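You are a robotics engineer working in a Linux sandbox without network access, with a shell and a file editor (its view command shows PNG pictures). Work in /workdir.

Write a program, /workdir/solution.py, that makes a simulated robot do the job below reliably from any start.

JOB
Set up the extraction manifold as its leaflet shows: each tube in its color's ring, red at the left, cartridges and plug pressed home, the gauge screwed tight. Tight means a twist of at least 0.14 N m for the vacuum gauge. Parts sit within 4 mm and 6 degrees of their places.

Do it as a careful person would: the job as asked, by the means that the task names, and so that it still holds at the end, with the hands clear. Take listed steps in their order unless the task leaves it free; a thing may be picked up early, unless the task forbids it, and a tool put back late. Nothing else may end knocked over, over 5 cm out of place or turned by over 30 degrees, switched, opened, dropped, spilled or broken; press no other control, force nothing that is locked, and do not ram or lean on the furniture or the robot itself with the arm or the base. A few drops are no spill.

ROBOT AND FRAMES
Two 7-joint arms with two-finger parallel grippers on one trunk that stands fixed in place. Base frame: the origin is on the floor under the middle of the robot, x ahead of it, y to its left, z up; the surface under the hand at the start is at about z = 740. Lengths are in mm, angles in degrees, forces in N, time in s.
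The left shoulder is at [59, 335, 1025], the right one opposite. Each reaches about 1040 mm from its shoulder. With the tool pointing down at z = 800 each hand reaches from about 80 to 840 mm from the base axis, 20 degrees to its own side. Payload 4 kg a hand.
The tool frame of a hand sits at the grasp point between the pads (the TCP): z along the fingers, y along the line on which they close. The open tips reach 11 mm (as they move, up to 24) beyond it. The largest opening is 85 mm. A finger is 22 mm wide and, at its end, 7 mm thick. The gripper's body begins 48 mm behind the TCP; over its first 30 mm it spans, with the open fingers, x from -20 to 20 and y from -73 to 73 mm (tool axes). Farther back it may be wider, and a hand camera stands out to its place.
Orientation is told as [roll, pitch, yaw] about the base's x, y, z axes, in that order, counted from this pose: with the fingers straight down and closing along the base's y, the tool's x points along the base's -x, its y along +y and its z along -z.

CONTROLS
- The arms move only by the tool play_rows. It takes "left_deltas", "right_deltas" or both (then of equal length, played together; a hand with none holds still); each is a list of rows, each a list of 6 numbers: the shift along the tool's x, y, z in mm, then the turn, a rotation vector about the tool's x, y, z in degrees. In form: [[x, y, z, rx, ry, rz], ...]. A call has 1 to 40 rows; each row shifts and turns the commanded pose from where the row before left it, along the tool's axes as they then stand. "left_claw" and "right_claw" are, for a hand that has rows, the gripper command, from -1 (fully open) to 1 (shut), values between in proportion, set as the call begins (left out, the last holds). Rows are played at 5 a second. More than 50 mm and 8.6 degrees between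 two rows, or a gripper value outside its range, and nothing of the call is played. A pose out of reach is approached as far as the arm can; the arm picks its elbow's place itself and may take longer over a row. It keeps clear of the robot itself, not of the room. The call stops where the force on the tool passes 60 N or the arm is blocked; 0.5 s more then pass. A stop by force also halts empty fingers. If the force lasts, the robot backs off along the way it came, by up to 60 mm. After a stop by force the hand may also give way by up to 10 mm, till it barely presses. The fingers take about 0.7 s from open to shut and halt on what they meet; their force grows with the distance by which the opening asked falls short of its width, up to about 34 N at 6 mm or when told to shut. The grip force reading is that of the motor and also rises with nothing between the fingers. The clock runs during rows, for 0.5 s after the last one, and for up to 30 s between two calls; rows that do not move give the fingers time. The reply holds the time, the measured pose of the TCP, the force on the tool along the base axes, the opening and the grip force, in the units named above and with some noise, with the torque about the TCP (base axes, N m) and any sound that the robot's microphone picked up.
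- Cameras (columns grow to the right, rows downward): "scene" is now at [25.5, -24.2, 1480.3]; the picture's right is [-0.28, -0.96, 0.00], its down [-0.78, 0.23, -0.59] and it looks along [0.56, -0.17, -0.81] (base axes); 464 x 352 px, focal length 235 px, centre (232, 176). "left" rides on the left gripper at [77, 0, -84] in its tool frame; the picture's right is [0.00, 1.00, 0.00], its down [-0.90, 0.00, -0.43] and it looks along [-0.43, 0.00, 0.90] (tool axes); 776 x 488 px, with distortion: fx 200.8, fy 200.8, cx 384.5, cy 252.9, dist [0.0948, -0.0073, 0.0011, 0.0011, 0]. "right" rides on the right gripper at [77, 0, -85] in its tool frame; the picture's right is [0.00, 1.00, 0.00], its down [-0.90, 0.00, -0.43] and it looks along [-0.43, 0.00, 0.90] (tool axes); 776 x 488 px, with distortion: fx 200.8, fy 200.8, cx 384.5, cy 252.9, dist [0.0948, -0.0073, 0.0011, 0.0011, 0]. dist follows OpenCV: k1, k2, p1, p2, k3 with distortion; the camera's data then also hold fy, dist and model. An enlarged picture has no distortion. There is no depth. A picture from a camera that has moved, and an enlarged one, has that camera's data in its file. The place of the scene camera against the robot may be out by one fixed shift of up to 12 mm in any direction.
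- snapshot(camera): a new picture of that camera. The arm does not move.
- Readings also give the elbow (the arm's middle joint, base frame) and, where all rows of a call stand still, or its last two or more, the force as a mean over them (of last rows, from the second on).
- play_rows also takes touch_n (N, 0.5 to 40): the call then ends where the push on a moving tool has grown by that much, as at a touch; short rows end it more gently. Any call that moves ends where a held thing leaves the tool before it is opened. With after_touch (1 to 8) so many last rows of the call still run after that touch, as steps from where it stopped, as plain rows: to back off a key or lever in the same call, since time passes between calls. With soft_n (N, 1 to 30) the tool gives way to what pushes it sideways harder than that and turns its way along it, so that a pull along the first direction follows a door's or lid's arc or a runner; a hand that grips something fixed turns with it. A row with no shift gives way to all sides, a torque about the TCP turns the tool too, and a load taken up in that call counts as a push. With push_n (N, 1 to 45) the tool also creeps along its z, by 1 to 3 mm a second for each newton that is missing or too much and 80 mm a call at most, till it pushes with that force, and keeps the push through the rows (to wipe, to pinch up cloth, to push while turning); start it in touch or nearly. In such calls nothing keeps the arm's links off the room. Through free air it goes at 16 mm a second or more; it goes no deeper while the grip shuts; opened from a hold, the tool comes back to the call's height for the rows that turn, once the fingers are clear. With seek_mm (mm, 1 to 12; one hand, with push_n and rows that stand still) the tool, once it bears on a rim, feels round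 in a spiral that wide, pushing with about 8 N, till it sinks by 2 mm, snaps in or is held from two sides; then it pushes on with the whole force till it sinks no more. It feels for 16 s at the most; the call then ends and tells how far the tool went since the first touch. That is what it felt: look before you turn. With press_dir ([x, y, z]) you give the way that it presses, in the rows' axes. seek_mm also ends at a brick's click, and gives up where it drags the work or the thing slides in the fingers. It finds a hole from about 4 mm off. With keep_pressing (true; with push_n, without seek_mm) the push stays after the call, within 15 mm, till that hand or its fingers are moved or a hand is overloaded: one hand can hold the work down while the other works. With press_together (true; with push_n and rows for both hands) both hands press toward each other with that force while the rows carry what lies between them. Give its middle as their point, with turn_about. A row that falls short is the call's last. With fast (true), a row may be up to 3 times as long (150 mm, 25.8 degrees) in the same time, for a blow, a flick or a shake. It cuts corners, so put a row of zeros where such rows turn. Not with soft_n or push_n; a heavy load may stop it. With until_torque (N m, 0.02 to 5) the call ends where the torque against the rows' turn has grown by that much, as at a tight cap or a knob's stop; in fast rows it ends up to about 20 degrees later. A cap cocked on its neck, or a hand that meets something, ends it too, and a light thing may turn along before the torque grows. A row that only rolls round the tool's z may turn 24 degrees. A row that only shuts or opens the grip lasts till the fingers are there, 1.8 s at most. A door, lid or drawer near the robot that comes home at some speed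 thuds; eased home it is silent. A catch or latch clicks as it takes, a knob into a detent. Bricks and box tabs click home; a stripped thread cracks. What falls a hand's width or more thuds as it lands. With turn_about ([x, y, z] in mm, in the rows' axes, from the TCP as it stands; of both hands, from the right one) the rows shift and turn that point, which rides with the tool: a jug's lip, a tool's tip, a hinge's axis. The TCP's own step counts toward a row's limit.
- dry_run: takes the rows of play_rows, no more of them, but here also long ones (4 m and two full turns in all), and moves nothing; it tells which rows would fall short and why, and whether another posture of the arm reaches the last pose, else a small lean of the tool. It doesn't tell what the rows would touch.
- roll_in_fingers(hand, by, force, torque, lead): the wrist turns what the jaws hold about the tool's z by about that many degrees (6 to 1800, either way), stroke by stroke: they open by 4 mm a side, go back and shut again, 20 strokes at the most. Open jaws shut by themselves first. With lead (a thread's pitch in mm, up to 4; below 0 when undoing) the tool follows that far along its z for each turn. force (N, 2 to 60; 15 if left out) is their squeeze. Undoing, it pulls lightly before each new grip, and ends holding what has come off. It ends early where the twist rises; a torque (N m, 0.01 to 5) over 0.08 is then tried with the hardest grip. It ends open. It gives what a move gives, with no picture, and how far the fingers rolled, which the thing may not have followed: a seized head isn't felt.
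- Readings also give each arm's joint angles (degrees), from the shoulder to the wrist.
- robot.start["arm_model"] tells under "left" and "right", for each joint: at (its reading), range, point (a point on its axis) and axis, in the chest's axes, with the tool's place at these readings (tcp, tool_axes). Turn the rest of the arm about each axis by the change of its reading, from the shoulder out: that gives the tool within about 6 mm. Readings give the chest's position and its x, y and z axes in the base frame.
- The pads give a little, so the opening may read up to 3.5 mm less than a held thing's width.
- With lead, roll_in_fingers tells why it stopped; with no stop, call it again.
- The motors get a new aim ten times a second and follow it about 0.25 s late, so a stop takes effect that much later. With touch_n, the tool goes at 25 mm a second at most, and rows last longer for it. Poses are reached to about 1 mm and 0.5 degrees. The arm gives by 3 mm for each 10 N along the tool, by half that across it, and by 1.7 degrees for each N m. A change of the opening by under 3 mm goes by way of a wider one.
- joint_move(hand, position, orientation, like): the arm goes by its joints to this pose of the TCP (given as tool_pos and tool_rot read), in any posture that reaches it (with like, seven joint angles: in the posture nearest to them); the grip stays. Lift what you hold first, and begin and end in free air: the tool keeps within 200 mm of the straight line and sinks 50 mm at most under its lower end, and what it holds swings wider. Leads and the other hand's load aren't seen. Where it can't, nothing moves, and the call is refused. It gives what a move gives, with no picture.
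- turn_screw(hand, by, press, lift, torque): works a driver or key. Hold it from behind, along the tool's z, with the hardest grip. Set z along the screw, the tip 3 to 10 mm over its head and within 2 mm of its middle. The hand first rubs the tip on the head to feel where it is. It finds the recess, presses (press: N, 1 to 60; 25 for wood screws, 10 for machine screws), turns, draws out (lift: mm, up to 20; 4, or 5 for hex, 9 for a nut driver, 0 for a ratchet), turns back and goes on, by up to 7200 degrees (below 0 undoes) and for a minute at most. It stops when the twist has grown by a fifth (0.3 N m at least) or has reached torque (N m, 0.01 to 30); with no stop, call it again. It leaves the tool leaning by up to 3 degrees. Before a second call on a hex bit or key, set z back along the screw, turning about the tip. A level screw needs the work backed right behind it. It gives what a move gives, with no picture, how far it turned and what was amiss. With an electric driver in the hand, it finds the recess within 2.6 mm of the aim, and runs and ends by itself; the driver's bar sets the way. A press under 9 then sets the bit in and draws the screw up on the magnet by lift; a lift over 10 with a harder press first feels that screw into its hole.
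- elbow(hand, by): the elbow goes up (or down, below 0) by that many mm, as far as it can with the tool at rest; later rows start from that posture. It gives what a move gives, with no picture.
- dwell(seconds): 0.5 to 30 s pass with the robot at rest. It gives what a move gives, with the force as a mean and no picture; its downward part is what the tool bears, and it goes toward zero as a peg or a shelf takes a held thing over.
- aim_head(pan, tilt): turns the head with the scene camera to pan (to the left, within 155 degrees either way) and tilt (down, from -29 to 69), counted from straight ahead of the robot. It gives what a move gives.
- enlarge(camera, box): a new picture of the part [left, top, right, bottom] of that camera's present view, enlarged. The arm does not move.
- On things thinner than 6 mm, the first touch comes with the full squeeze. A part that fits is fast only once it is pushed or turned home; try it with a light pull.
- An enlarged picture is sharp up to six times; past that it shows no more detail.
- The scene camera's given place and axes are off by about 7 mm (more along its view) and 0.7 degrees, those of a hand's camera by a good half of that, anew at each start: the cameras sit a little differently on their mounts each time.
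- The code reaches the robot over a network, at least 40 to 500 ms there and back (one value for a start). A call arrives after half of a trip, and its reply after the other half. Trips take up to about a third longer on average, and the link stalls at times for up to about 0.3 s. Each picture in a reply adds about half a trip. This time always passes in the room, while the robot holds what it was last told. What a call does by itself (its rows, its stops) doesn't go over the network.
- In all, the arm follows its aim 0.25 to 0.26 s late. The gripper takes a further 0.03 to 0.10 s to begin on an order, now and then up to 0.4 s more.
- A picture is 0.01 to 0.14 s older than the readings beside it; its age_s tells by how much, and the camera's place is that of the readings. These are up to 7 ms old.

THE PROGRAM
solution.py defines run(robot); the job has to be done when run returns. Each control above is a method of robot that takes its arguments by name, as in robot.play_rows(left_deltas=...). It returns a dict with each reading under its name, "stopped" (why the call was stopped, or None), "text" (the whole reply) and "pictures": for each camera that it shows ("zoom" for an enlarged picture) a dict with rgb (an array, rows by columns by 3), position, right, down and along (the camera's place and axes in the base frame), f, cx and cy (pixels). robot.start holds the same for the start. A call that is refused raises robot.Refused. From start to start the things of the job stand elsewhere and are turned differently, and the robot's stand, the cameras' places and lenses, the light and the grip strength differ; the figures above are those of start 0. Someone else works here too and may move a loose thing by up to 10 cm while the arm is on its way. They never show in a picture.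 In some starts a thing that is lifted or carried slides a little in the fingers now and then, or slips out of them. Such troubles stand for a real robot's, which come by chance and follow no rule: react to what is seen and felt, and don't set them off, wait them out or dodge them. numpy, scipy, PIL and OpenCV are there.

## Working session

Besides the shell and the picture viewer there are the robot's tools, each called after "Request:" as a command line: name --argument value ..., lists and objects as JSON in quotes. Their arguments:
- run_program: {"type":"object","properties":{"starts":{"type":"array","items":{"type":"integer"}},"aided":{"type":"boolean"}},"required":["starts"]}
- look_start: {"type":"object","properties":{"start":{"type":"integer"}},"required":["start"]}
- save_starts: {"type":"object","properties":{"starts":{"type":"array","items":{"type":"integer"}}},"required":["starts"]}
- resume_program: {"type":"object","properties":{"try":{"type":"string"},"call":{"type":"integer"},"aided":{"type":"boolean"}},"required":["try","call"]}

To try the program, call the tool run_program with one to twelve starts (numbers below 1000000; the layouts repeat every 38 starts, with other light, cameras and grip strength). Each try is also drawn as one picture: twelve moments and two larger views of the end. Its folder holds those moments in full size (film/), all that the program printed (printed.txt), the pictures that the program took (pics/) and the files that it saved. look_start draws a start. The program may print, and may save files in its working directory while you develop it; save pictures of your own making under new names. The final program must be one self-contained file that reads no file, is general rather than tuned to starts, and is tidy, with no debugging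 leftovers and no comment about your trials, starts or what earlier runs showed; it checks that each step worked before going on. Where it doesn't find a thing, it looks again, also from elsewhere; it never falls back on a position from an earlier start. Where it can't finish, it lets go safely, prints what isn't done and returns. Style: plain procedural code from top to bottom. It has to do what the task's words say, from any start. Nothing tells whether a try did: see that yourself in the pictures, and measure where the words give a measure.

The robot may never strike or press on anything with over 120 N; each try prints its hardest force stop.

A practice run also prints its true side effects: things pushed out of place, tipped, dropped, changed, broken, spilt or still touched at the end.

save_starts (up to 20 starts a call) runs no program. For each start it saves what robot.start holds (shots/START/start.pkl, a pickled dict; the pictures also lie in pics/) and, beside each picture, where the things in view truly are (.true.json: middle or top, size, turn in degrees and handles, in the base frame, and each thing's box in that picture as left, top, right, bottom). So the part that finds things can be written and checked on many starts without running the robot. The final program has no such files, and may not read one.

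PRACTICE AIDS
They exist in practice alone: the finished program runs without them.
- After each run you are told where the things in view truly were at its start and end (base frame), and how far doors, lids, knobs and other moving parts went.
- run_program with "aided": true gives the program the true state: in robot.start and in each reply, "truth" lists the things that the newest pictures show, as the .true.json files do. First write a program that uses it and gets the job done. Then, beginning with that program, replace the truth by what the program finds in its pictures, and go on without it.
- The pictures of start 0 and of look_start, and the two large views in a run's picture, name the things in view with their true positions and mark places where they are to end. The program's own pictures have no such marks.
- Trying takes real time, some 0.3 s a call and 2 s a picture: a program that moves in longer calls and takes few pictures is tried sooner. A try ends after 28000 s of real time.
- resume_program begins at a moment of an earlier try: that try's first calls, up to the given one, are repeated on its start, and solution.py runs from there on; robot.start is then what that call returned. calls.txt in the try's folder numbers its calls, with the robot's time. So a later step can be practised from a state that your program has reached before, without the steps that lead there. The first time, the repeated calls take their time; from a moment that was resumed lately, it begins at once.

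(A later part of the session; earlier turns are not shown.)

View /workdir/runs/018_start22/film.png

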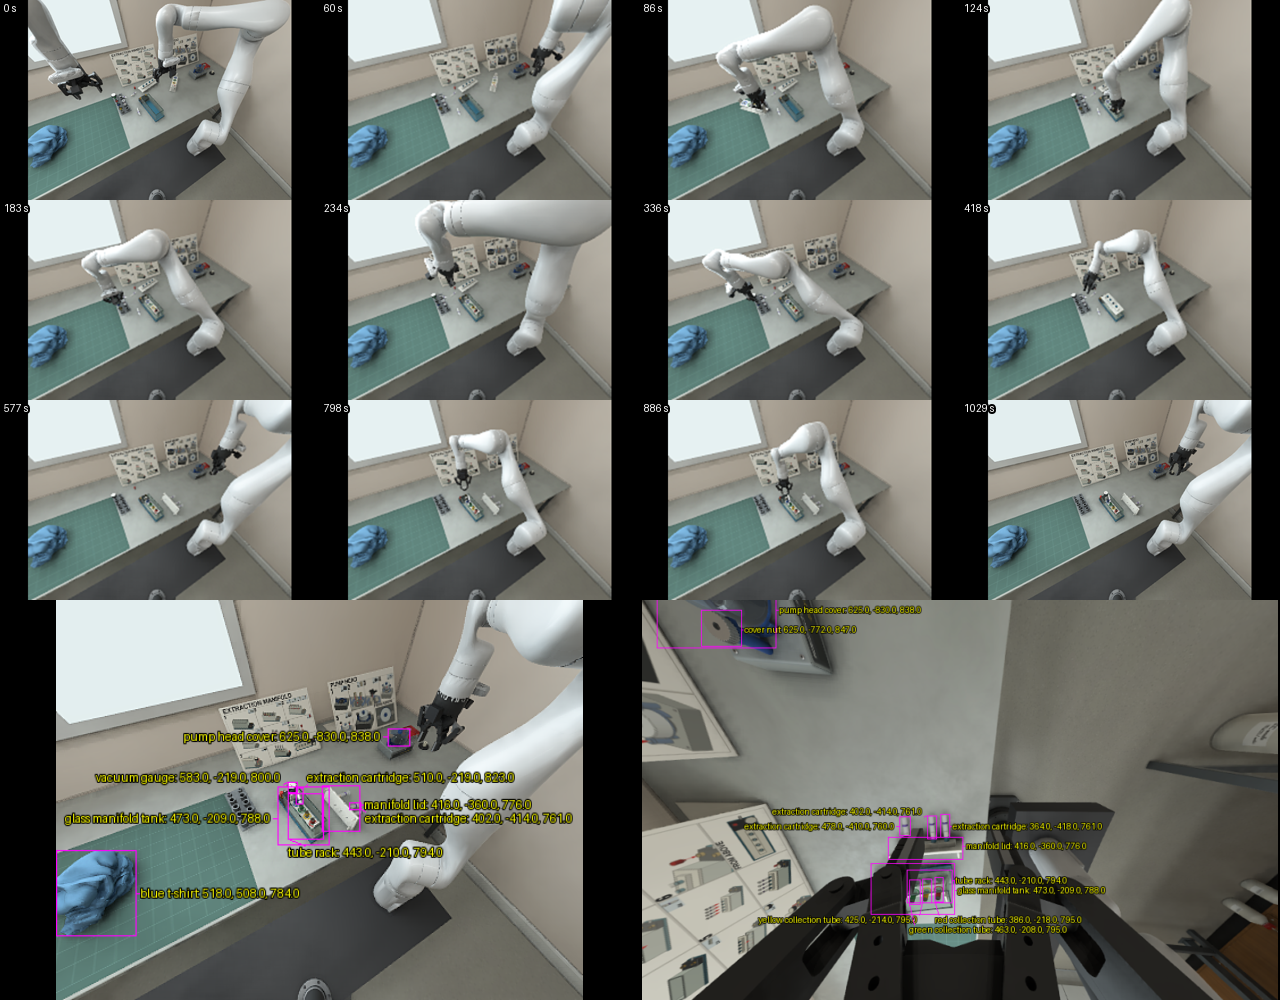

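```bash
cd /workdir && ls && wc -l src/*.py && cat src/10_head.py src/20_models.py
```

```text
data
dev
pics
runs
shots
solution.py
src
src_old
start0
truth.txt
  101 src/10_head.py
  203 src/20_models.py
  379 src/30_vision.py
   79 src/40_arm.py
  219 src/50_plan.py
  158 src/60_move.py
  352 src/70_job.py
 1491 total
"""Sets up the solid phase extraction manifold as its leaflet shows.

Order of work: the rack into the tank (red ring away from the valve block), the four tubes, the lid,
the four cartridges, the vent plug in the rear port, the vacuum gauge in the front port.
Things are found by fitting outline models to the hand cameras' pictures. Grips and paths are
chosen against a model of the arms and the bench. Lengths are in mm, poses are 4 x 4 matrices.
"""
import functools
import itertools
import time  # dev

import cv2
import numpy as np
from scipy.ndimage import map_coordinates
from scipy.spatial.transform import Rotation

TABLE = 740.0
HANDS = ("left", "right")
UP = np.array([0.0, 0.0, 1.0])
FINGERS_DOWN = np.diag([-1.0, 1.0, -1.0, 1.0])

state = {}      # the robot, its newest readings, its arms and cameras, what it holds and what is done
things = {}     # name -> pose


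class Setback(Exception):
    """A step did not work out; it may be tried again."""


# ---------------------------------------------------------------- poses

def shift(x=0.0, y=0.0, z=0.0):
    x, y, z = np.broadcast_arrays(x, y, z)
    pose = np.tile(np.eye(4), x.shape + (1, 1))
    pose[..., :3, 3] = np.stack([x, y, z], -1)
    return pose


def turn(axis, degrees):
    angle = np.radians(np.asarray(degrees, float))
    i, j = {"x": (1, 2), "y": (2, 0), "z": (0, 1)}[axis]
    pose = np.tile(np.eye(4), angle.shape + (1, 1))
    pose[..., i, i] = pose[..., j, j] = np.cos(angle)
    pose[..., j, i] = np.sin(angle)
    pose[..., i, j] = -np.sin(angle)
    return pose


def nudge(step):
    """The pose of a shift (mm) and a rotation vector (degrees)."""
    pose = shift(*step[:3])
    pose[:3, :3] = cv2.Rodrigues(np.radians(np.array(step[3:6], float)))[0]
    return pose


def step_between(a, b):
    change = inverse(a) @ b
    return np.r_[change[:3, 3], Rotation.from_matrix(change[:3, :3]).as_rotvec(degrees=True)]


def carry(pose, points):
    return np.asarray(points, float) @ np.swapaxes(pose[..., :3, :3], -1, -2) + pose[..., None, :3, 3]


def spot(pose, x=0.0, y=0.0, z=0.0):
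    return pose[..., :3, :3] @ np.array([x, y, z]) + pose[..., :3, 3]


def norm(v):
    return np.linalg.norm(v, axis=-1)


def unit(v):
    return v / (norm(v)[..., None] + 1e-9)


def dot(a, b):
    return (a * b).sum(-1)


def yaw_of(pose):
    return np.degrees(np.arctan2(pose[1, 0], pose[0, 0]))


def tilt_of(pose):
    return np.degrees(np.arccos(np.clip(pose[..., 2, 2], -1, 1)))


def along(origin, axis):
    """A pose with this origin and z axis whose y axis is level."""
    heading = np.degrees(np.arctan2(axis[..., 1], axis[..., 0]))
    tilt = np.degrees(np.arccos(np.clip(axis[..., 2], -1, 1)))
    return shift(*np.moveaxis(origin, -1, 0)) @ turn("z", heading) @ turn("y", tilt)


def grid(*axes):
    return np.array(list(itertools.product(*axes)), float).T


def inverse(pose):
    return np.linalg.inv(pose)


# ---------------------------------------------------------------- the things

HUES = {"red": (190, 50, 45), "yellow": (200, 160, 50), "green": (50, 130, 70), "blue": (50, 80, 160),
        "teal": (40, 100, 125), "purple": (110, 70, 150)}
SHADES = [*HUES, "light", "dark"]
RING_COLOURS = ("red", "yellow", "green", "blue")
ROW = (-57.0, -19.0, 19.0, 57.0)        # rings of the rack and ports of the lid, along their length
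PLUG_PORT, GAUGE_PORT = (134.0, 26.0), (134.0, -26.0)
WIDE_SOCKETS = [(x, y) for x in (-24.2, 21.8) for y in (-92.4, -48.4, -4.4, 39.6)]
SMALL_SOCKETS = [(-24.2, 89.5), (24.8, 89.5)]


def samples(shade, x, y, z, radius, angle, spun=1, upright=0, out=(1, 0), face=(0, 0), back=(0, 0), limit=0.1):
    """Points of an outline at which a shade falls off towards `out`, one row each.

    A point lies at `radius` and `angle` from (x, y, z); a spun one counts its angle from the viewer's side.
    Directions are (radial, axial). A point shows when `face` looks at the viewer and `back` does not.
    """
    limit = limit if any(face) else -1
    columns = (x, y, z, radius, np.radians(angle), spun, upright, *out, *face, *back, limit, SHADES.index(shade))
    return np.stack(np.broadcast_arrays(*columns), -1).reshape(-1, len(columns)).astype(float)


def circle(shade, radius, z, at=(0, 0), count=16, face=(0, 1), **sides):
    return samples(shade, *at, z, radius, (np.arange(count) + 0.5) * 360 / count, face=face, **sides)


def flanks(shade, radius, low, high, at=(0, 0), count=4, **sides):
    heights = low + (high - low) * (np.arange(count) + 0.5) / count
    return samples(shade, *at, heights, radius, np.array([[-90], [90]]), upright=1, **sides)


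def corner(shade, radius, z, end, at=(0, 0), count=16):
    """The edge of a cylinder's upper (1) or lower (-1) end, where it stands against the background."""
    return np.vstack([circle(shade, radius, z, at, count, out=(1, end), face=face, back=back, limit=0)
                      for face, back in (((0, end), (1, 0)), ((1, 0), (0, end)))])


def band(shade, radius, low, high, count):
    rims = [circle(shade, radius, z, count=20, out=(0, end), face=(1, 0)) for z, end in ((low, -1), (high, 1))]
    return np.vstack([flanks(shade, radius, low, high, count=count), *rims])


def frame(shade, x0, x1, half, z, sides="ends long", step=14, **facing):
    """The edges of a level rectangle."""
    rows = []
    facing = {"face": (0, 1), "spun": 0} | facing
    if "long" in sides:
        xs = np.arange(x0 + 5, x1 - 4, step)
        rows += [samples(shade, xs, sign * half, z, 0, 90 * sign, **facing) for sign in (-1, 1)]
    ys = np.linspace(5 - half, half - 5, int(2 * half / step) + 2)
    rows += [samples(shade, x, ys, z, 0, angle, **facing)
             for x, angle, side in ((x0, 180, "first"), (x1, 0, "last")) if side in sides or "ends" in sides]
    return np.vstack(rows)


def block(x0, x1, half, low, high, y=0.0):
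    """A solid: its middle (x, y), its bottom and top, its half lengths and the radius that rounds it."""
    return [(x0 + x1) / 2, y, low, high, (x1 - x0) / 2, half, 0]


def drum(radius, low, high, at=(0, 0)):
    return [*at, low, high, 0, 0, radius]


def tank_kind(*rim):
    return {
        "outline": np.vstack([
            *rim, frame("dark", 112, 154, 40, 35.4, "long last", 9, back=(1, 0)),
            frame("teal", -103.5, 157.7, 42.7, 4.7, face=(1, 0), out=(1, -1), limit=0),
            *[circle("yellow", 9.5, 48.5, port, back=(1, 0)) for port in (PLUG_PORT, GAUGE_PORT)],
            *[circle("yellow", 3.6, 46.8, port, out=(-1, 0)) for port in (PLUG_PORT, GAUGE_PORT)]]),
        "marks": [("yellow", 6, (*port, 48)) for port in (PLUG_PORT, GAUGE_PORT)], "clear": 0.8,
        "solids": np.array([
            block(-104, 158, 43, 0, 12), block(100, 154, 40, 0, 40), block(154, 176, 5, 21, 33),
            block(-100, 100, 2.5, 0, 97, 34.5), block(-100, 100, 2.5, 0, 97, -34.5), block(-100, -95, 37, 0, 97),
            block(95, 100, 37, 0, 97), drum(9, 40, 49, PLUG_PORT), drum(9, 40, 49, GAUGE_PORT)])}


def tube_kind(colour, x):
    return {
        "outline": np.vstack([band(colour, 7.9, 52.6, 69.6, 6), flanks("dark", 8, 8, 48, count=3),
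                              corner("dark", 8, 75.5, 1, count=8)]),
        "marks": [(colour, 6, 61, 6, 6)], "clear": 0.62, "solids": np.array([drum(8, 0, 75)]), "length": 75,
        "holds": [(45, 75, 8)], "base": "rack", "seats": [(x, 0, 4)], "mouth": 42, "rise": 100}


# outline, marks: what a thing looks like, and the patches by which it is first noticed
# clear:          the share of the outline that a clear picture bears out
# length, holds:  round parts only; their origin is the lower end, and they may be held at (bottom, top, radius)
# base, seats:    the thing it goes into, and where
# mouth, rise:    how far above its seat it enters, and from what height it is clear of its neighbours
KINDS = {
    "leaflet": {"solids": np.array([block(-120, 310, 480, -300, 2, -270)])},
    "tank": tank_kind(frame("dark", -99, 99, 36, 96.2), frame("dark", -95.1, 95.1, 32.1, 96.2, out=(-1, 0))),
    "covered tank": tank_kind(),
    "holder": {
        "outline": np.vstack([*[circle("light", 14.1, 30.7, at, 12) for at in WIDE_SOCKETS],
                              *[circle("light", 10, 18.6, at, 12) for at in SMALL_SOCKETS],
                              frame("dark", -45, 45, 113.2, 1.6)]),
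        "marks": [("dark", 5, (*at, 30)) for at in WIDE_SOCKETS] + [("dark", 5, (*at, 18)) for at in SMALL_SOCKETS],
        "clear": 0.67,
        "solids": np.array([block(-44, 44, 112, 0, 5), *[drum(14, 5, 32, at) for at in WIDE_SOCKETS],
                            *[drum(10, 5, 20, at) for at in SMALL_SOCKETS]])},
    "rack": {
        "outline": np.vstack([circle(colour, radius, 45.9, (x, 0), out=(out, 0))
                              for colour, x in zip(RING_COLOURS, ROW) for radius, out in ((15.3, 1), (11, -1))]),
        "marks": [(colour, 11, (x, 0, 46)) for colour, x in zip(RING_COLOURS, ROW)], "clear": 0.9,
        "solids": np.array([block(-92, 92, 29, 0, 4), block(-81, 81, 22, 0, 46),
                            block(-86, -80, 12, 0, 80), block(80, 86, 12, 0, 80)]),
        "base": "tank", "seats": [(0, 0, 14)], "mouth": 83, "rise": 108},
    "lid": {
        "outline": np.vstack([
            *[part for x in ROW for part in (corner("teal", 7, 52.2, 1, (x, 0)), corner("teal", 6.5, 42.7, -1, (x, 0)),
                                             flanks("teal", 6.5, 43, 52, (x, 0), 1))],
            frame("light", -99.8, 99.8, 36.8, 26.8, back=(1, 0)),
            frame("light", -99.8, 99.8, 36.8, 20.5, face=(1, 0), out=(1, -1), limit=0)]),
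        "marks": [("teal", 5, (x, 0, 49)) for x in ROW[:2]], "clear": 0.83,
        "solids": np.array([block(-95, 95, 32, 0, 20), block(-100, 100, 37, 20, 27.5), block(-82, 82, 13, 27.5, 42),
                            *[drum(7.5, 42, 54, (x, 0)) for x in ROW]]),
        "base": "tank", "seats": [(0, 0, 77)], "mouth": 20, "rise": 50},
    **{colour + " tube": tube_kind(colour, x) for colour, x in zip(RING_COLOURS, ROW)},
    "cartridge": {
        "outline": np.vstack([
            band("purple", 7.5, 49.4, 54.4, 3), flanks("light", 7.2, 14, 70, count=8), corner("light", 11, 74.7, 1),
            circle("light", 11, 74.7, limit=0.5), circle("light", 6.4, 74.7, count=12, out=(-1, 0), limit=0.5),
            flanks("light", 1.9, 1, 9, count=3), corner("light", 1.2, 0, -1, count=6)]),
        "marks": [("purple", 4, 52, 6.5, 8)], "clear": 0.55,
        "solids": np.array([drum(2, 0, 10), drum(7.8, 10, 72.5), drum(11, 72.5, 75)]), "length": 75,
        "holds": [(14, 72.5, 7.8), (72.5, 75, 11)],
        "base": "lid", "seats": [(x, 0, 43.5) for x in ROW], "mouth": 10.5, "rise": 90},
    "plug": {
        "outline": np.vstack([flanks("red", 7.4, 10, 25), corner("red", 7.5, 26.9, 1), corner("red", 7, 7.9, -1),
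                              flanks("red", 3.8, 1, 6, count=3, face=(0, -1), limit=-0.4)]),
        "marks": [("red", 6, 18, 0, 6)], "clear": 0.72,
        "solids": np.array([drum(4, 0, 9), drum(8, 9, 29)]), "length": 29,
        "holds": [(9, 28, 8)], "base": "tank", "seats": [(*PLUG_PORT, 41.5)], "mouth": 7.5, "rise": 60},
    "gauge": {
        "outline": np.vstack([
            circle("light", 18.3, 35.3, count=24, limit=0.2), flanks("dark", 20.2, 20, 34),
            corner("dark", 20.3, 35.3, 1, count=24), corner("dark", 19.6, 17.8, -1, count=24),
            flanks("yellow", 3.7, 1, 8, count=3, face=(0, -1), limit=-0.4),
            flanks("yellow", 7, 10, 16, count=3, face=(0, -1), limit=-0.3)]),
        "marks": [("light", 11, 36, 0, 14), ("dark", 12, 27, 0, 8), ("yellow", 5, 9, 0, 7)], "clear": 0.72,
        "solids": np.array([drum(4, 0, 9), drum(8, 9, 18), drum(20, 18, 36)]), "length": 36,
        "holds": [(18, 36, 20)], "base": "tank", "seats": [(*GAUGE_PORT, 46)], "mouth": 3, "rise": 60},
}
LARGE = ("tank", "holder", "rack", "lid")
ROUND = (*[colour + " tube" for colour in RING_COLOURS], *[f"cartridge {k}" for k in (1, 2, 3, 4)], "plug", "gauge")


def kind_of(name):
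    if name == "tank" and is_placed("lid"):
        return "covered tank"
    return name.rstrip(" 1234")


def is_placed(name):
    return name in state["placed"]


def middle(kind, pose):
    """The middle of the well-seen end of a round part, or the origin of a large thing."""
    return spot(pose, z=KINDS[kind].get("length", 0) * 0.68)


def lowest_point(kind, poses):
    """The height of a round part's lowest point."""
    solids, rise = KINDS[kind]["solids"], poses[..., 2, 2, None]
    ends = np.minimum(solids[:, 2] * rise, solids[:, 3] * rise) - solids[:, 6] * np.sqrt(1 - np.minimum(rise ** 2, 1))
    return poses[..., 2, 3] + ends.min(-1)


def hulls(kind):
    """For each solid of a thing, points whose hull it is."""
    ring = np.c_[np.cos(np.arange(8) * np.pi / 4), np.sin(np.arange(8) * np.pi / 4)]
    return [np.array([(*((x, y) + np.sign(way.round(3)) * (half_x, half_y) + way * radius), z)
                      for way in ring for z in (low, high)])
            for x, y, low, high, half_x, half_y, radius in KINDS[kind]["solids"]]


def gap_to(solids, points):
    """How far points are from the nearest of some solids."""
    flat = np.maximum(np.abs(points[..., None, :2] - solids[:, :2]) - solids[:, 4:6], 0)
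    side = np.hypot(flat[..., 0], flat[..., 1]) - solids[:, 6]
    rise = np.maximum(solids[:, 2] - points[..., None, 2], points[..., None, 2] - solids[:, 3])
    return (np.hypot(np.maximum(side, 0), np.maximum(rise, 0)) + np.minimum(np.maximum(side, rise), 0)).min(-1)


def clearance(poses, balls, without=()):
    """For each pose, the least gap (up to 25) between balls (x, y, z, radius) that ride on it and the known things."""
    points = carry(poses, balls[..., :3])
    radii = np.broadcast_to(balls[..., 3], points.shape[:-1])
    gaps = np.full(radii.shape, 25.0)
    for name, pose in things.items():
        if name not in without and name != state["held"]:
            corners = np.vstack(hulls(kind_of(name)))
            local = carry(inverse(pose), points)
            near = np.maximum(corners.min(0) - local, local - corners.max(0)).max(-1) < radii + 25
            gaps[near] = np.minimum(gaps[near], gap_to(KINDS[kind_of(name)]["solids"], local[near]) - radii[near])
    return gaps.min(-1)
```

```bash
cd /workdir && cat src/70_job.py
```

```text
# ---------------------------------------------------------------- handling the parts

TIGHT = 0.21    # N m: the twist that the gauge needs, and a margin for the noise of the reading


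def come_to(hand, name, tool, joints, width):
    """Brings the open fingers round a thing, after a last look at it, and returns the tool's pose there."""
    clear_way_for(hand)
    state["hand"] = hand
    travel(hand, tool @ shift(z=-BACK), joints)
    set_fingers(hand, width + GAP)
    before, kind = things[name], kind_of(name)
    if track(name, past_fingers(look(hand, middle(kind, before) + 40 * UP * (name in LARGE), 190 if name in LARGE else 90))) > 4:
        raise Setback(f"the {name} has moved")
    tool = things[name] @ inverse(before) @ tool
    blocked = (glide(hand, tool @ shift(z=-16), touch_n=4)["stopped"]
               or glide(hand, tool, 2.5, exact=True, touch_n=4)["stopped"])
    log("at", name, step_between(tool, tool_pose(hand)), reading(hand, "force"))  # dev
    if blocked and step_between(tool, tool_pose(hand))[2] > -2.5:
        glide(hand, tool_pose(hand) @ shift(z=-0.8))
    elif norm(step_between(tool, tool_pose(hand))[:3]) > 3:
        back_off(hand)
        raise lost(f"the way to the {name} is blocked")
    return tool


def back_off(hand):
    glide(hand, tool_pose(hand) @ shift(z=-25), 5)
    glide(hand, state["aim"][hand] @ shift(z=25 - BACK))


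def take_hold(hand, name, width):
    set_fingers(hand, 0)
    log("grip", reading(hand, "gripper_width"), reading(hand, "grasp_force"), reading(hand, "force"))  # dev
    if abs(reading(hand, "gripper_width") - width + 0.5) > 4:
        set_fingers(hand, max(width, reading(hand, "gripper_width")) + GAP)
        back_off(hand)
        raise lost(f"the fingers did not get hold of the {name}")


def pick(plan):
    name, hand, width = plan["name"], plan["hand"], plan["width"]
    log("PICK", name, hand, "cost %.1f" % plan["cost"], "w", width, "tilt %.0f" % (180 - tilt_of(plan["tool"])), "part", spot(things[name]), "grip", step_between(FINGERS_DOWN, inverse(things[name]) @ plan["tool"]))  # dev
    tool = come_to(hand, name, plan["tool"], plan["joints"], width)
    take_hold(hand, name, width)
    centred = tool @ nudge(step_between(tool, tool_pose(hand)) * (1, 0, 1, 0, 1, 0))
    state.update(held=name, width=width, grip=inverse(centred) @ things[name])
    state["doubted"].discard(name)
    lift(45)


def lift(height):
    """Raises the held thing straight up, and further while it is still among others."""
    hand = state["hand"]
    glide(hand, shift(z=height) @ state["aim"][hand], 6)
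    corners = np.vstack(hulls(kind_of(state["held"])))
    if clearance(things[state["held"]], np.c_[corners, np.zeros(len(corners))]) < 6:
        glide(hand, shift(z=50) @ state["aim"][hand], 10)


def bring_over(place, joints, base, rise):
    """Brings the held thing over a place, by way of a look at its base and at the grip; returns the tool's goal."""
    name, hand = state["held"], state["hand"]
    clear_way_for(hand)
    over = shift(z=rise) @ place @ inverse(state["grip"])
    aside = np.array([1, -1, 0.5, -0.5, 0]) * (110 if name in LARGE else 45)
    peeks = over @ shift(y=aside)
    ways = over @ shift(y=np.outer(aside, (0.5, 1)))
    room = clearance(ways, hand_and_load(hand)).min(1)
    travel(hand, *nearest_posture(hand, peeks, joints, np.array([0, 0, 2, 2, 5]) + 20 * (room < 8)))
    load = middle(kind_of(name), things[name])
    eye = spot(tool_pose(hand) @ state["lens"][hand][1])
    target = spot(things[base], 120 * (name in ("plug", "gauge")), z=45) if base else load
    view = look(hand, eye + 100 * unit(unit(load - eye) + unit(target - eye)), 110)
    slid = track_held(view, tool_pose(hand))
    things[name] = tool_pose(hand) @ state["grip"]
    if base:
        before = things[base]
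        if track(base, past_fingers(view)) > 5:
            raise Setback(f"the {base} has moved")
        place = things[base] @ inverse(before) @ place
    if slid > 6:
        raise Setback(f"the {name} has slid in the fingers")
    tool = place @ inverse(state["grip"])
    glide(hand, shift(z=rise) @ tool)
    return tool


def short_of(tool):
    return spot(tool_pose(state["hand"]))[2] - spot(tool)[2]


def lower(tool, mouth):
    """Lowers the held thing till it touches, slowly where it enters and where it lands."""
    hand = state["hand"]
    if glide(hand, shift(z=mouth + 7) @ tool, touch_n=4)["stopped"]:
        return
    heights = np.r_[np.arange(mouth + 6, mouth - 5, -1.4), np.arange(mouth - 6, 5, -20), np.arange(5, -4.1, -1.2)]
    heights = heights[(heights == np.minimum.accumulate(heights)) & (heights > -4.1)]
    follow(hand, shift(z=heights) @ tool, exact=True, touch_n=2.5)
    log("lowered %.1f" % short_of(tool), "off", (spot(tool_pose(hand)) - spot(tool))[:2], reading(hand, "force"))  # dev


def press(force, **options):
    """Presses the held thing straight down, then eases off."""
    hand = state["hand"]
    play(hand, np.zeros((8, 6)), push_n=force, press_dir=(-tool_pose(hand)[2, :3]).tolist(), **options)
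    log("pressed", force, options, spot(tool_pose(hand)), reading(hand, "force"), state["reply"]["text"][:200].split("\nt:")[0] if options else "")  # dev
    height = spot(tool_pose(hand))[2]
    glide(hand, shift(z=0.2 * max(reading(hand, "force")[2], 0)) @ state["aim"][hand])
    log("eased %.1f" % (spot(tool_pose(hand))[2] - height), reading(hand, "force"))  # dev


def feel_in(tool, mouth):
    """Lowers the held thing into a hole; where it lands on the rim, tries again all round."""
    hand = state["hand"]
    ahead = turn("z", yaw_of(tool_pose(hand)))
    for x, y in ((0, 0), (1.6, 0), (-1.6, 0), (0, 1.6), (0, -1.6), (3.2, 0), (-3.2, 0)):
        lower(shift(*spot(ahead, x, y)) @ tool, mouth)
        if short_of(tool) < min(mouth / 2, 4):
            return True
        if abs(short_of(tool) - mouth) > 4:
            return False
        glide(hand, shift(z=9) @ tool_pose(hand), 5)
    return False


def snap_in(tool, mouth):
    """Lowers the held thing into its port and presses till it snaps."""
    state["heard"] = ""
    lower(tool, mouth)
    if short_of(tool) > mouth + 4:
        return False
    for force, options in ((13, {}), (16, {"seek_mm": 4})):
        if "snap" not in state["heard"] or short_of(tool) > 1.5:
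            press(force, **options)
    return "snap" in state["heard"] or short_of(tool) < 1.5


def let_go(pose):
    name, hand = state["held"], state["hand"]
    state["held"], things[name] = None, pose
    set_fingers(hand, state["width"] + GAP)
    back_off(hand)


def confirm(name):
    """Looks whether a thing that has been let go sits where it should."""
    kind, seat = kind_of(name), things[name]
    view = past_fingers(look(state["hand"], middle(kind, seat) + 40 * UP * (name in LARGE), 190 if name in LARGE else 90))
    pose = fit(kind, seat, [view], np.array([3, 3, 0.5, 0.3, 0.3, 2] if name in LARGE else [0.7, 0.7, 4, 1, 1, 0.1]))
    score, seen = match(kind, pose, [view])
    log("confirm", name, "%.2f %.2f" % (score, seen), step_between(seat, pose), view["number"])  # dev
    if seen > 0.3 and (score < 0.35 or norm(spot(pose) - spot(seat)) > 5):
        raise lost(f"the {name} does not sit in its place")
    if name in LARGE and score > 0.6:
        things[name] = shift(*spot(pose)[:2], spot(seat)[2]) @ turn("z", yaw_of(pose))


def seat_held():
    """Puts the held thing into a free seat; returns False if this grip reaches none."""
    name = state["held"]
    kind, seats = KINDS[kind_of(name)], free_seats(name)
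    k, joints = plan_put(seats, kind["rise"])
    if k is None:
        return False
    tool = bring_over(seats[k], joints, kind["base"], kind["rise"])
    if not (snap_in if kind_of(name) in ("cartridge", "plug") else feel_in)(tool, kind["mouth"]):
        lift(max(kind["rise"] - short_of(tool), 10))
        raise Setback(f"the {name} does not go in")
    let_go(tool @ state["grip"])
    confirm(name)
    state["placed"].append(name)
    return True


def set_down(places, onward):
    """Puts the held thing down to wait."""
    name = state["held"]
    k, joints = plan_put(places, 60, onward)
    if k is None:
        raise Setback(f"there is no room to put the {name} down")
    base = "holder" if "tube" in name and "holder" in things else None
    tool = bring_over(places[k], joints, base, 90 if base else 60)
    if not feel_in(tool, 27 if base else 8):
        lift(60)
        raise lost(f"something is in the way of the {name}")
    let_go(settled(kind_of(name), tool @ state["grip"]) if name in ROUND else tool @ state["grip"])


def leaning_on(name):
    """The loose round parts that rest on a large thing."""
    found = []
    for other in ROUND:
        if name in LARGE and other in things and not is_placed(other) and tilt_of(things[other]) > 15:
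            corners = carry(inverse(things[name]) @ things[other], np.vstack(hulls(kind_of(other))))
            found += [other] * int(gap_to(KINDS[name]["solids"], corners[corners[:, 2] > 24]).min(initial=9) < 4)
    return found


def advance(names):
    """Takes one of some like things a step further: to its seat, or to where it can be gripped better."""
    if not state["held"]:
        known = [name for name in names if name in things]
        if not known or KINDS[kind_of(known[0])]["base"] not in things:
            raise lost(f"the {names[0] if not known else 'tank'} is not in sight")
        plans = [plan_pick(name, free_seats(name), KINDS[kind_of(name)]["rise"]) for name in known]
        plan = min(plans, key=cost_of)
        if leaning_on(known[0]):
            other = leaning_on(known[0])[0]
            plan = min(plan_pick(other, spun(kind_of(other), resting_places(other)), 60), plan | {"cost": 99}, key=cost_of)
        elif plan["cost"] == np.inf:
            name = known[state["attempt"] % len(known)]
            places, onward = waiting_places(name)
            plan = plan_pick(name, places, 60, onward)
        if plan["cost"] == np.inf:
            raise lost(f"no grip reaches the {known[0]}")
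        pick(plan)
    name = state["held"]
    if name not in names:
        set_down(spun(kind_of(name), resting_places(name)), 0)
    elif not seat_held():
        set_down(*waiting_places(name))


def twist_on(hand, point):
    """The mean torque about the upright through a point."""
    torques = []
    for _ in range(6):
        note(state["robot"].dwell(seconds=0.5))
        lever = (spot(tool_pose(hand)) - point) / 1000
        torques.append(reading(hand, "torque")[2] + np.cross(lever, reading(hand, "force"))[2])
    return np.mean(torques)


def plan_strokes():
    """The hand, its pose where a stroke on the gauge begins, the joints behind that, and the stroke's angle."""
    heading, pitch = grid(np.arange(0, 360, 10), (0, -8, 8, -16, 16, -26, 26))
    centre = shift(*spot(things["gauge"], z=27)) @ turn("z", yaw_of(things["tank"]))
    tools = centre @ turn("z", heading) @ turn("y", pitch) @ FINGERS_DOWN @ shift(z=4 - finger_reach(40))
    room = crowding("gauge", tools, np.full(len(tools), 40.0), 0).reshape(36, -1)
    plans = []
    for hand, angle in itertools.product(HANDS, (60, 40, 20)):
        turned = [centre @ turn("z", -angle * part) @ inverse(centre) @ tools for part in (0.5, 1)]
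        joints, costs = solve_arm(hand, np.stack([tools @ shift(z=-BACK), tools, *turned], 1))
        costs += np.max([np.roll(room, k, 0) for k in range(angle // 10 + 1)], 0).ravel()
        costs += (pitch / 12) ** 2 + 120 / angle + 0.5 * (hand != state["hand"])
        plans.append((costs.min(), hand, tools[costs.argmin()], joints[costs.argmin(), 0], angle))
    cost, *plan = min(plans, key=lambda plan: plan[0])
    log("STROKES cost %.1f" % cost, plan[0], plan[3], "tilt %.0f" % (180 - tilt_of(plan[1])))  # dev
    if cost == np.inf:
        raise lost("no hand can turn the gauge")
    return plan


def tighten():
    """Screws the gauge in, stroke by stroke; once it is snug, in small steps till the twist is measured as tight."""
    hand, tool, joints, angle = plan_strokes()
    tool = come_to(hand, "gauge", tool, joints, 40)
    axis, twists, snug = shift(*spot(things["gauge"])), [0.0], False

    def stroke(degrees):
        sunk = min((state["screwed"] + degrees) * 0.004, 4.5)
        return axis @ shift(z=-sunk) @ turn("z", -degrees) @ inverse(axis) @ tool

    while state["screwed"] < 2000 and state["tight"] is None:
        take_hold(hand, "gauge", 40)
        turned = 0
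        if not snug:
            snug = bool(follow(hand, [stroke(part) for part in np.arange(1, 11) * angle / 10], until_torque=0.13)["stopped"])
            turned = -yaw_of(tool_pose(hand) @ inverse(tool))
        while snug and turned < angle - 3 and state["tight"] is None:
            turned += 4
            glide(hand, stroke(turned))
            twists.append(twist_on(hand, spot(axis)))
            log("twist %.0f %.3f" % (state["screwed"] + turned, twists[-1]), reading(hand, "force"))  # dev
            snug = twists[-1] > 0.05 or twists[-2] > 0.05 or len(twists) % 3
            if twists[-1] >= TIGHT or min(twists[-8:]) >= 0.16:
                state["tight"] = twists[-1]
        set_fingers(hand, 40 + GAP)
        state["screwed"] += turned
        if state["tight"] is None:
            glide(hand, stroke(0))
    back_off(hand)
    if state["tight"] is None:
        state["screwed"] = 0
        state["placed"].remove("gauge")
        raise lost("the gauge's thread does not take")


def work(names):
    """Keeps at one step of the leaflet till it is done, and says whether it is."""
    state["attempt"] = 0
    state["doubted"].clear()
    for _ in range(8 + 3 * len(names)):
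        todo = [name for name in names if not is_placed(name)]
        if not todo and ("gauge" not in names or state["tight"]):
            return True
        try:
            if state["stale"]:
                survey()
            advance(todo) if todo else tighten()
        except Setback as setback:
            print(f"Trying again: {setback}.")
            log("SETBACK", setback)  # dev
            state["attempt"] += 1
    return False


def leave():
    """Puts down whatever is still held, and takes both hands out of the way."""
    for _ in range(3):
        try:
            if state["held"]:
                set_down(spun(kind_of(state["held"]), resting_places(state["held"])), 0)
            for hand in (state["hand"], *HANDS):
                park(hand)
            return
        except Setback:
            state["attempt"] += 1
    if state["held"]:
        glide(state["hand"], shift(z=-350) @ tool_pose(state["hand"]), touch_n=3)
        let_go(things[state["held"]])


def begin(robot):
    things.clear()
    things["leaflet"] = shift(900, 500, TABLE) @ turn("y", -60)
    state.update(robot=robot, reply=robot.start, held=None, hand="right", placed=[], doubted=set(), stale=True,
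                 heard="", attempt=0, screwed=0, tight=None, chance=np.random.default_rng(0))
    state["calls"] = 0  # dev
    state["aim"] = {hand: tool_pose(hand) for hand in HANDS}
    state["mount"] = {hand: np.eye(4) for hand in HANDS}
    lenses = {hand: robot.start["pictures"][hand] for hand in HANDS}
    state["lens"] = {hand: (lens, inverse(tool_pose(hand)) @ new_view(hand, lens)["camera"]) for hand, lens in lenses.items()}
    learn_arms(robot.start)


STEPS = [["rack"], *[[name] for name in ROUND[:4]], ["lid"], list(ROUND[4:8]), ["plug"], ["gauge"]]


def run(robot):
    begin(robot)
    finished = all(work(names) for names in STEPS)
    leave()
    if finished:
        print(f"The manifold is set up; the gauge is tight at {state['tight']:.2f} N m.")
    else:
        undone = [name for names in STEPS for name in names if not is_placed(name)]
        print("Not done:", ", ".join(undone + ["screwing the gauge tight"]) + ".")
```

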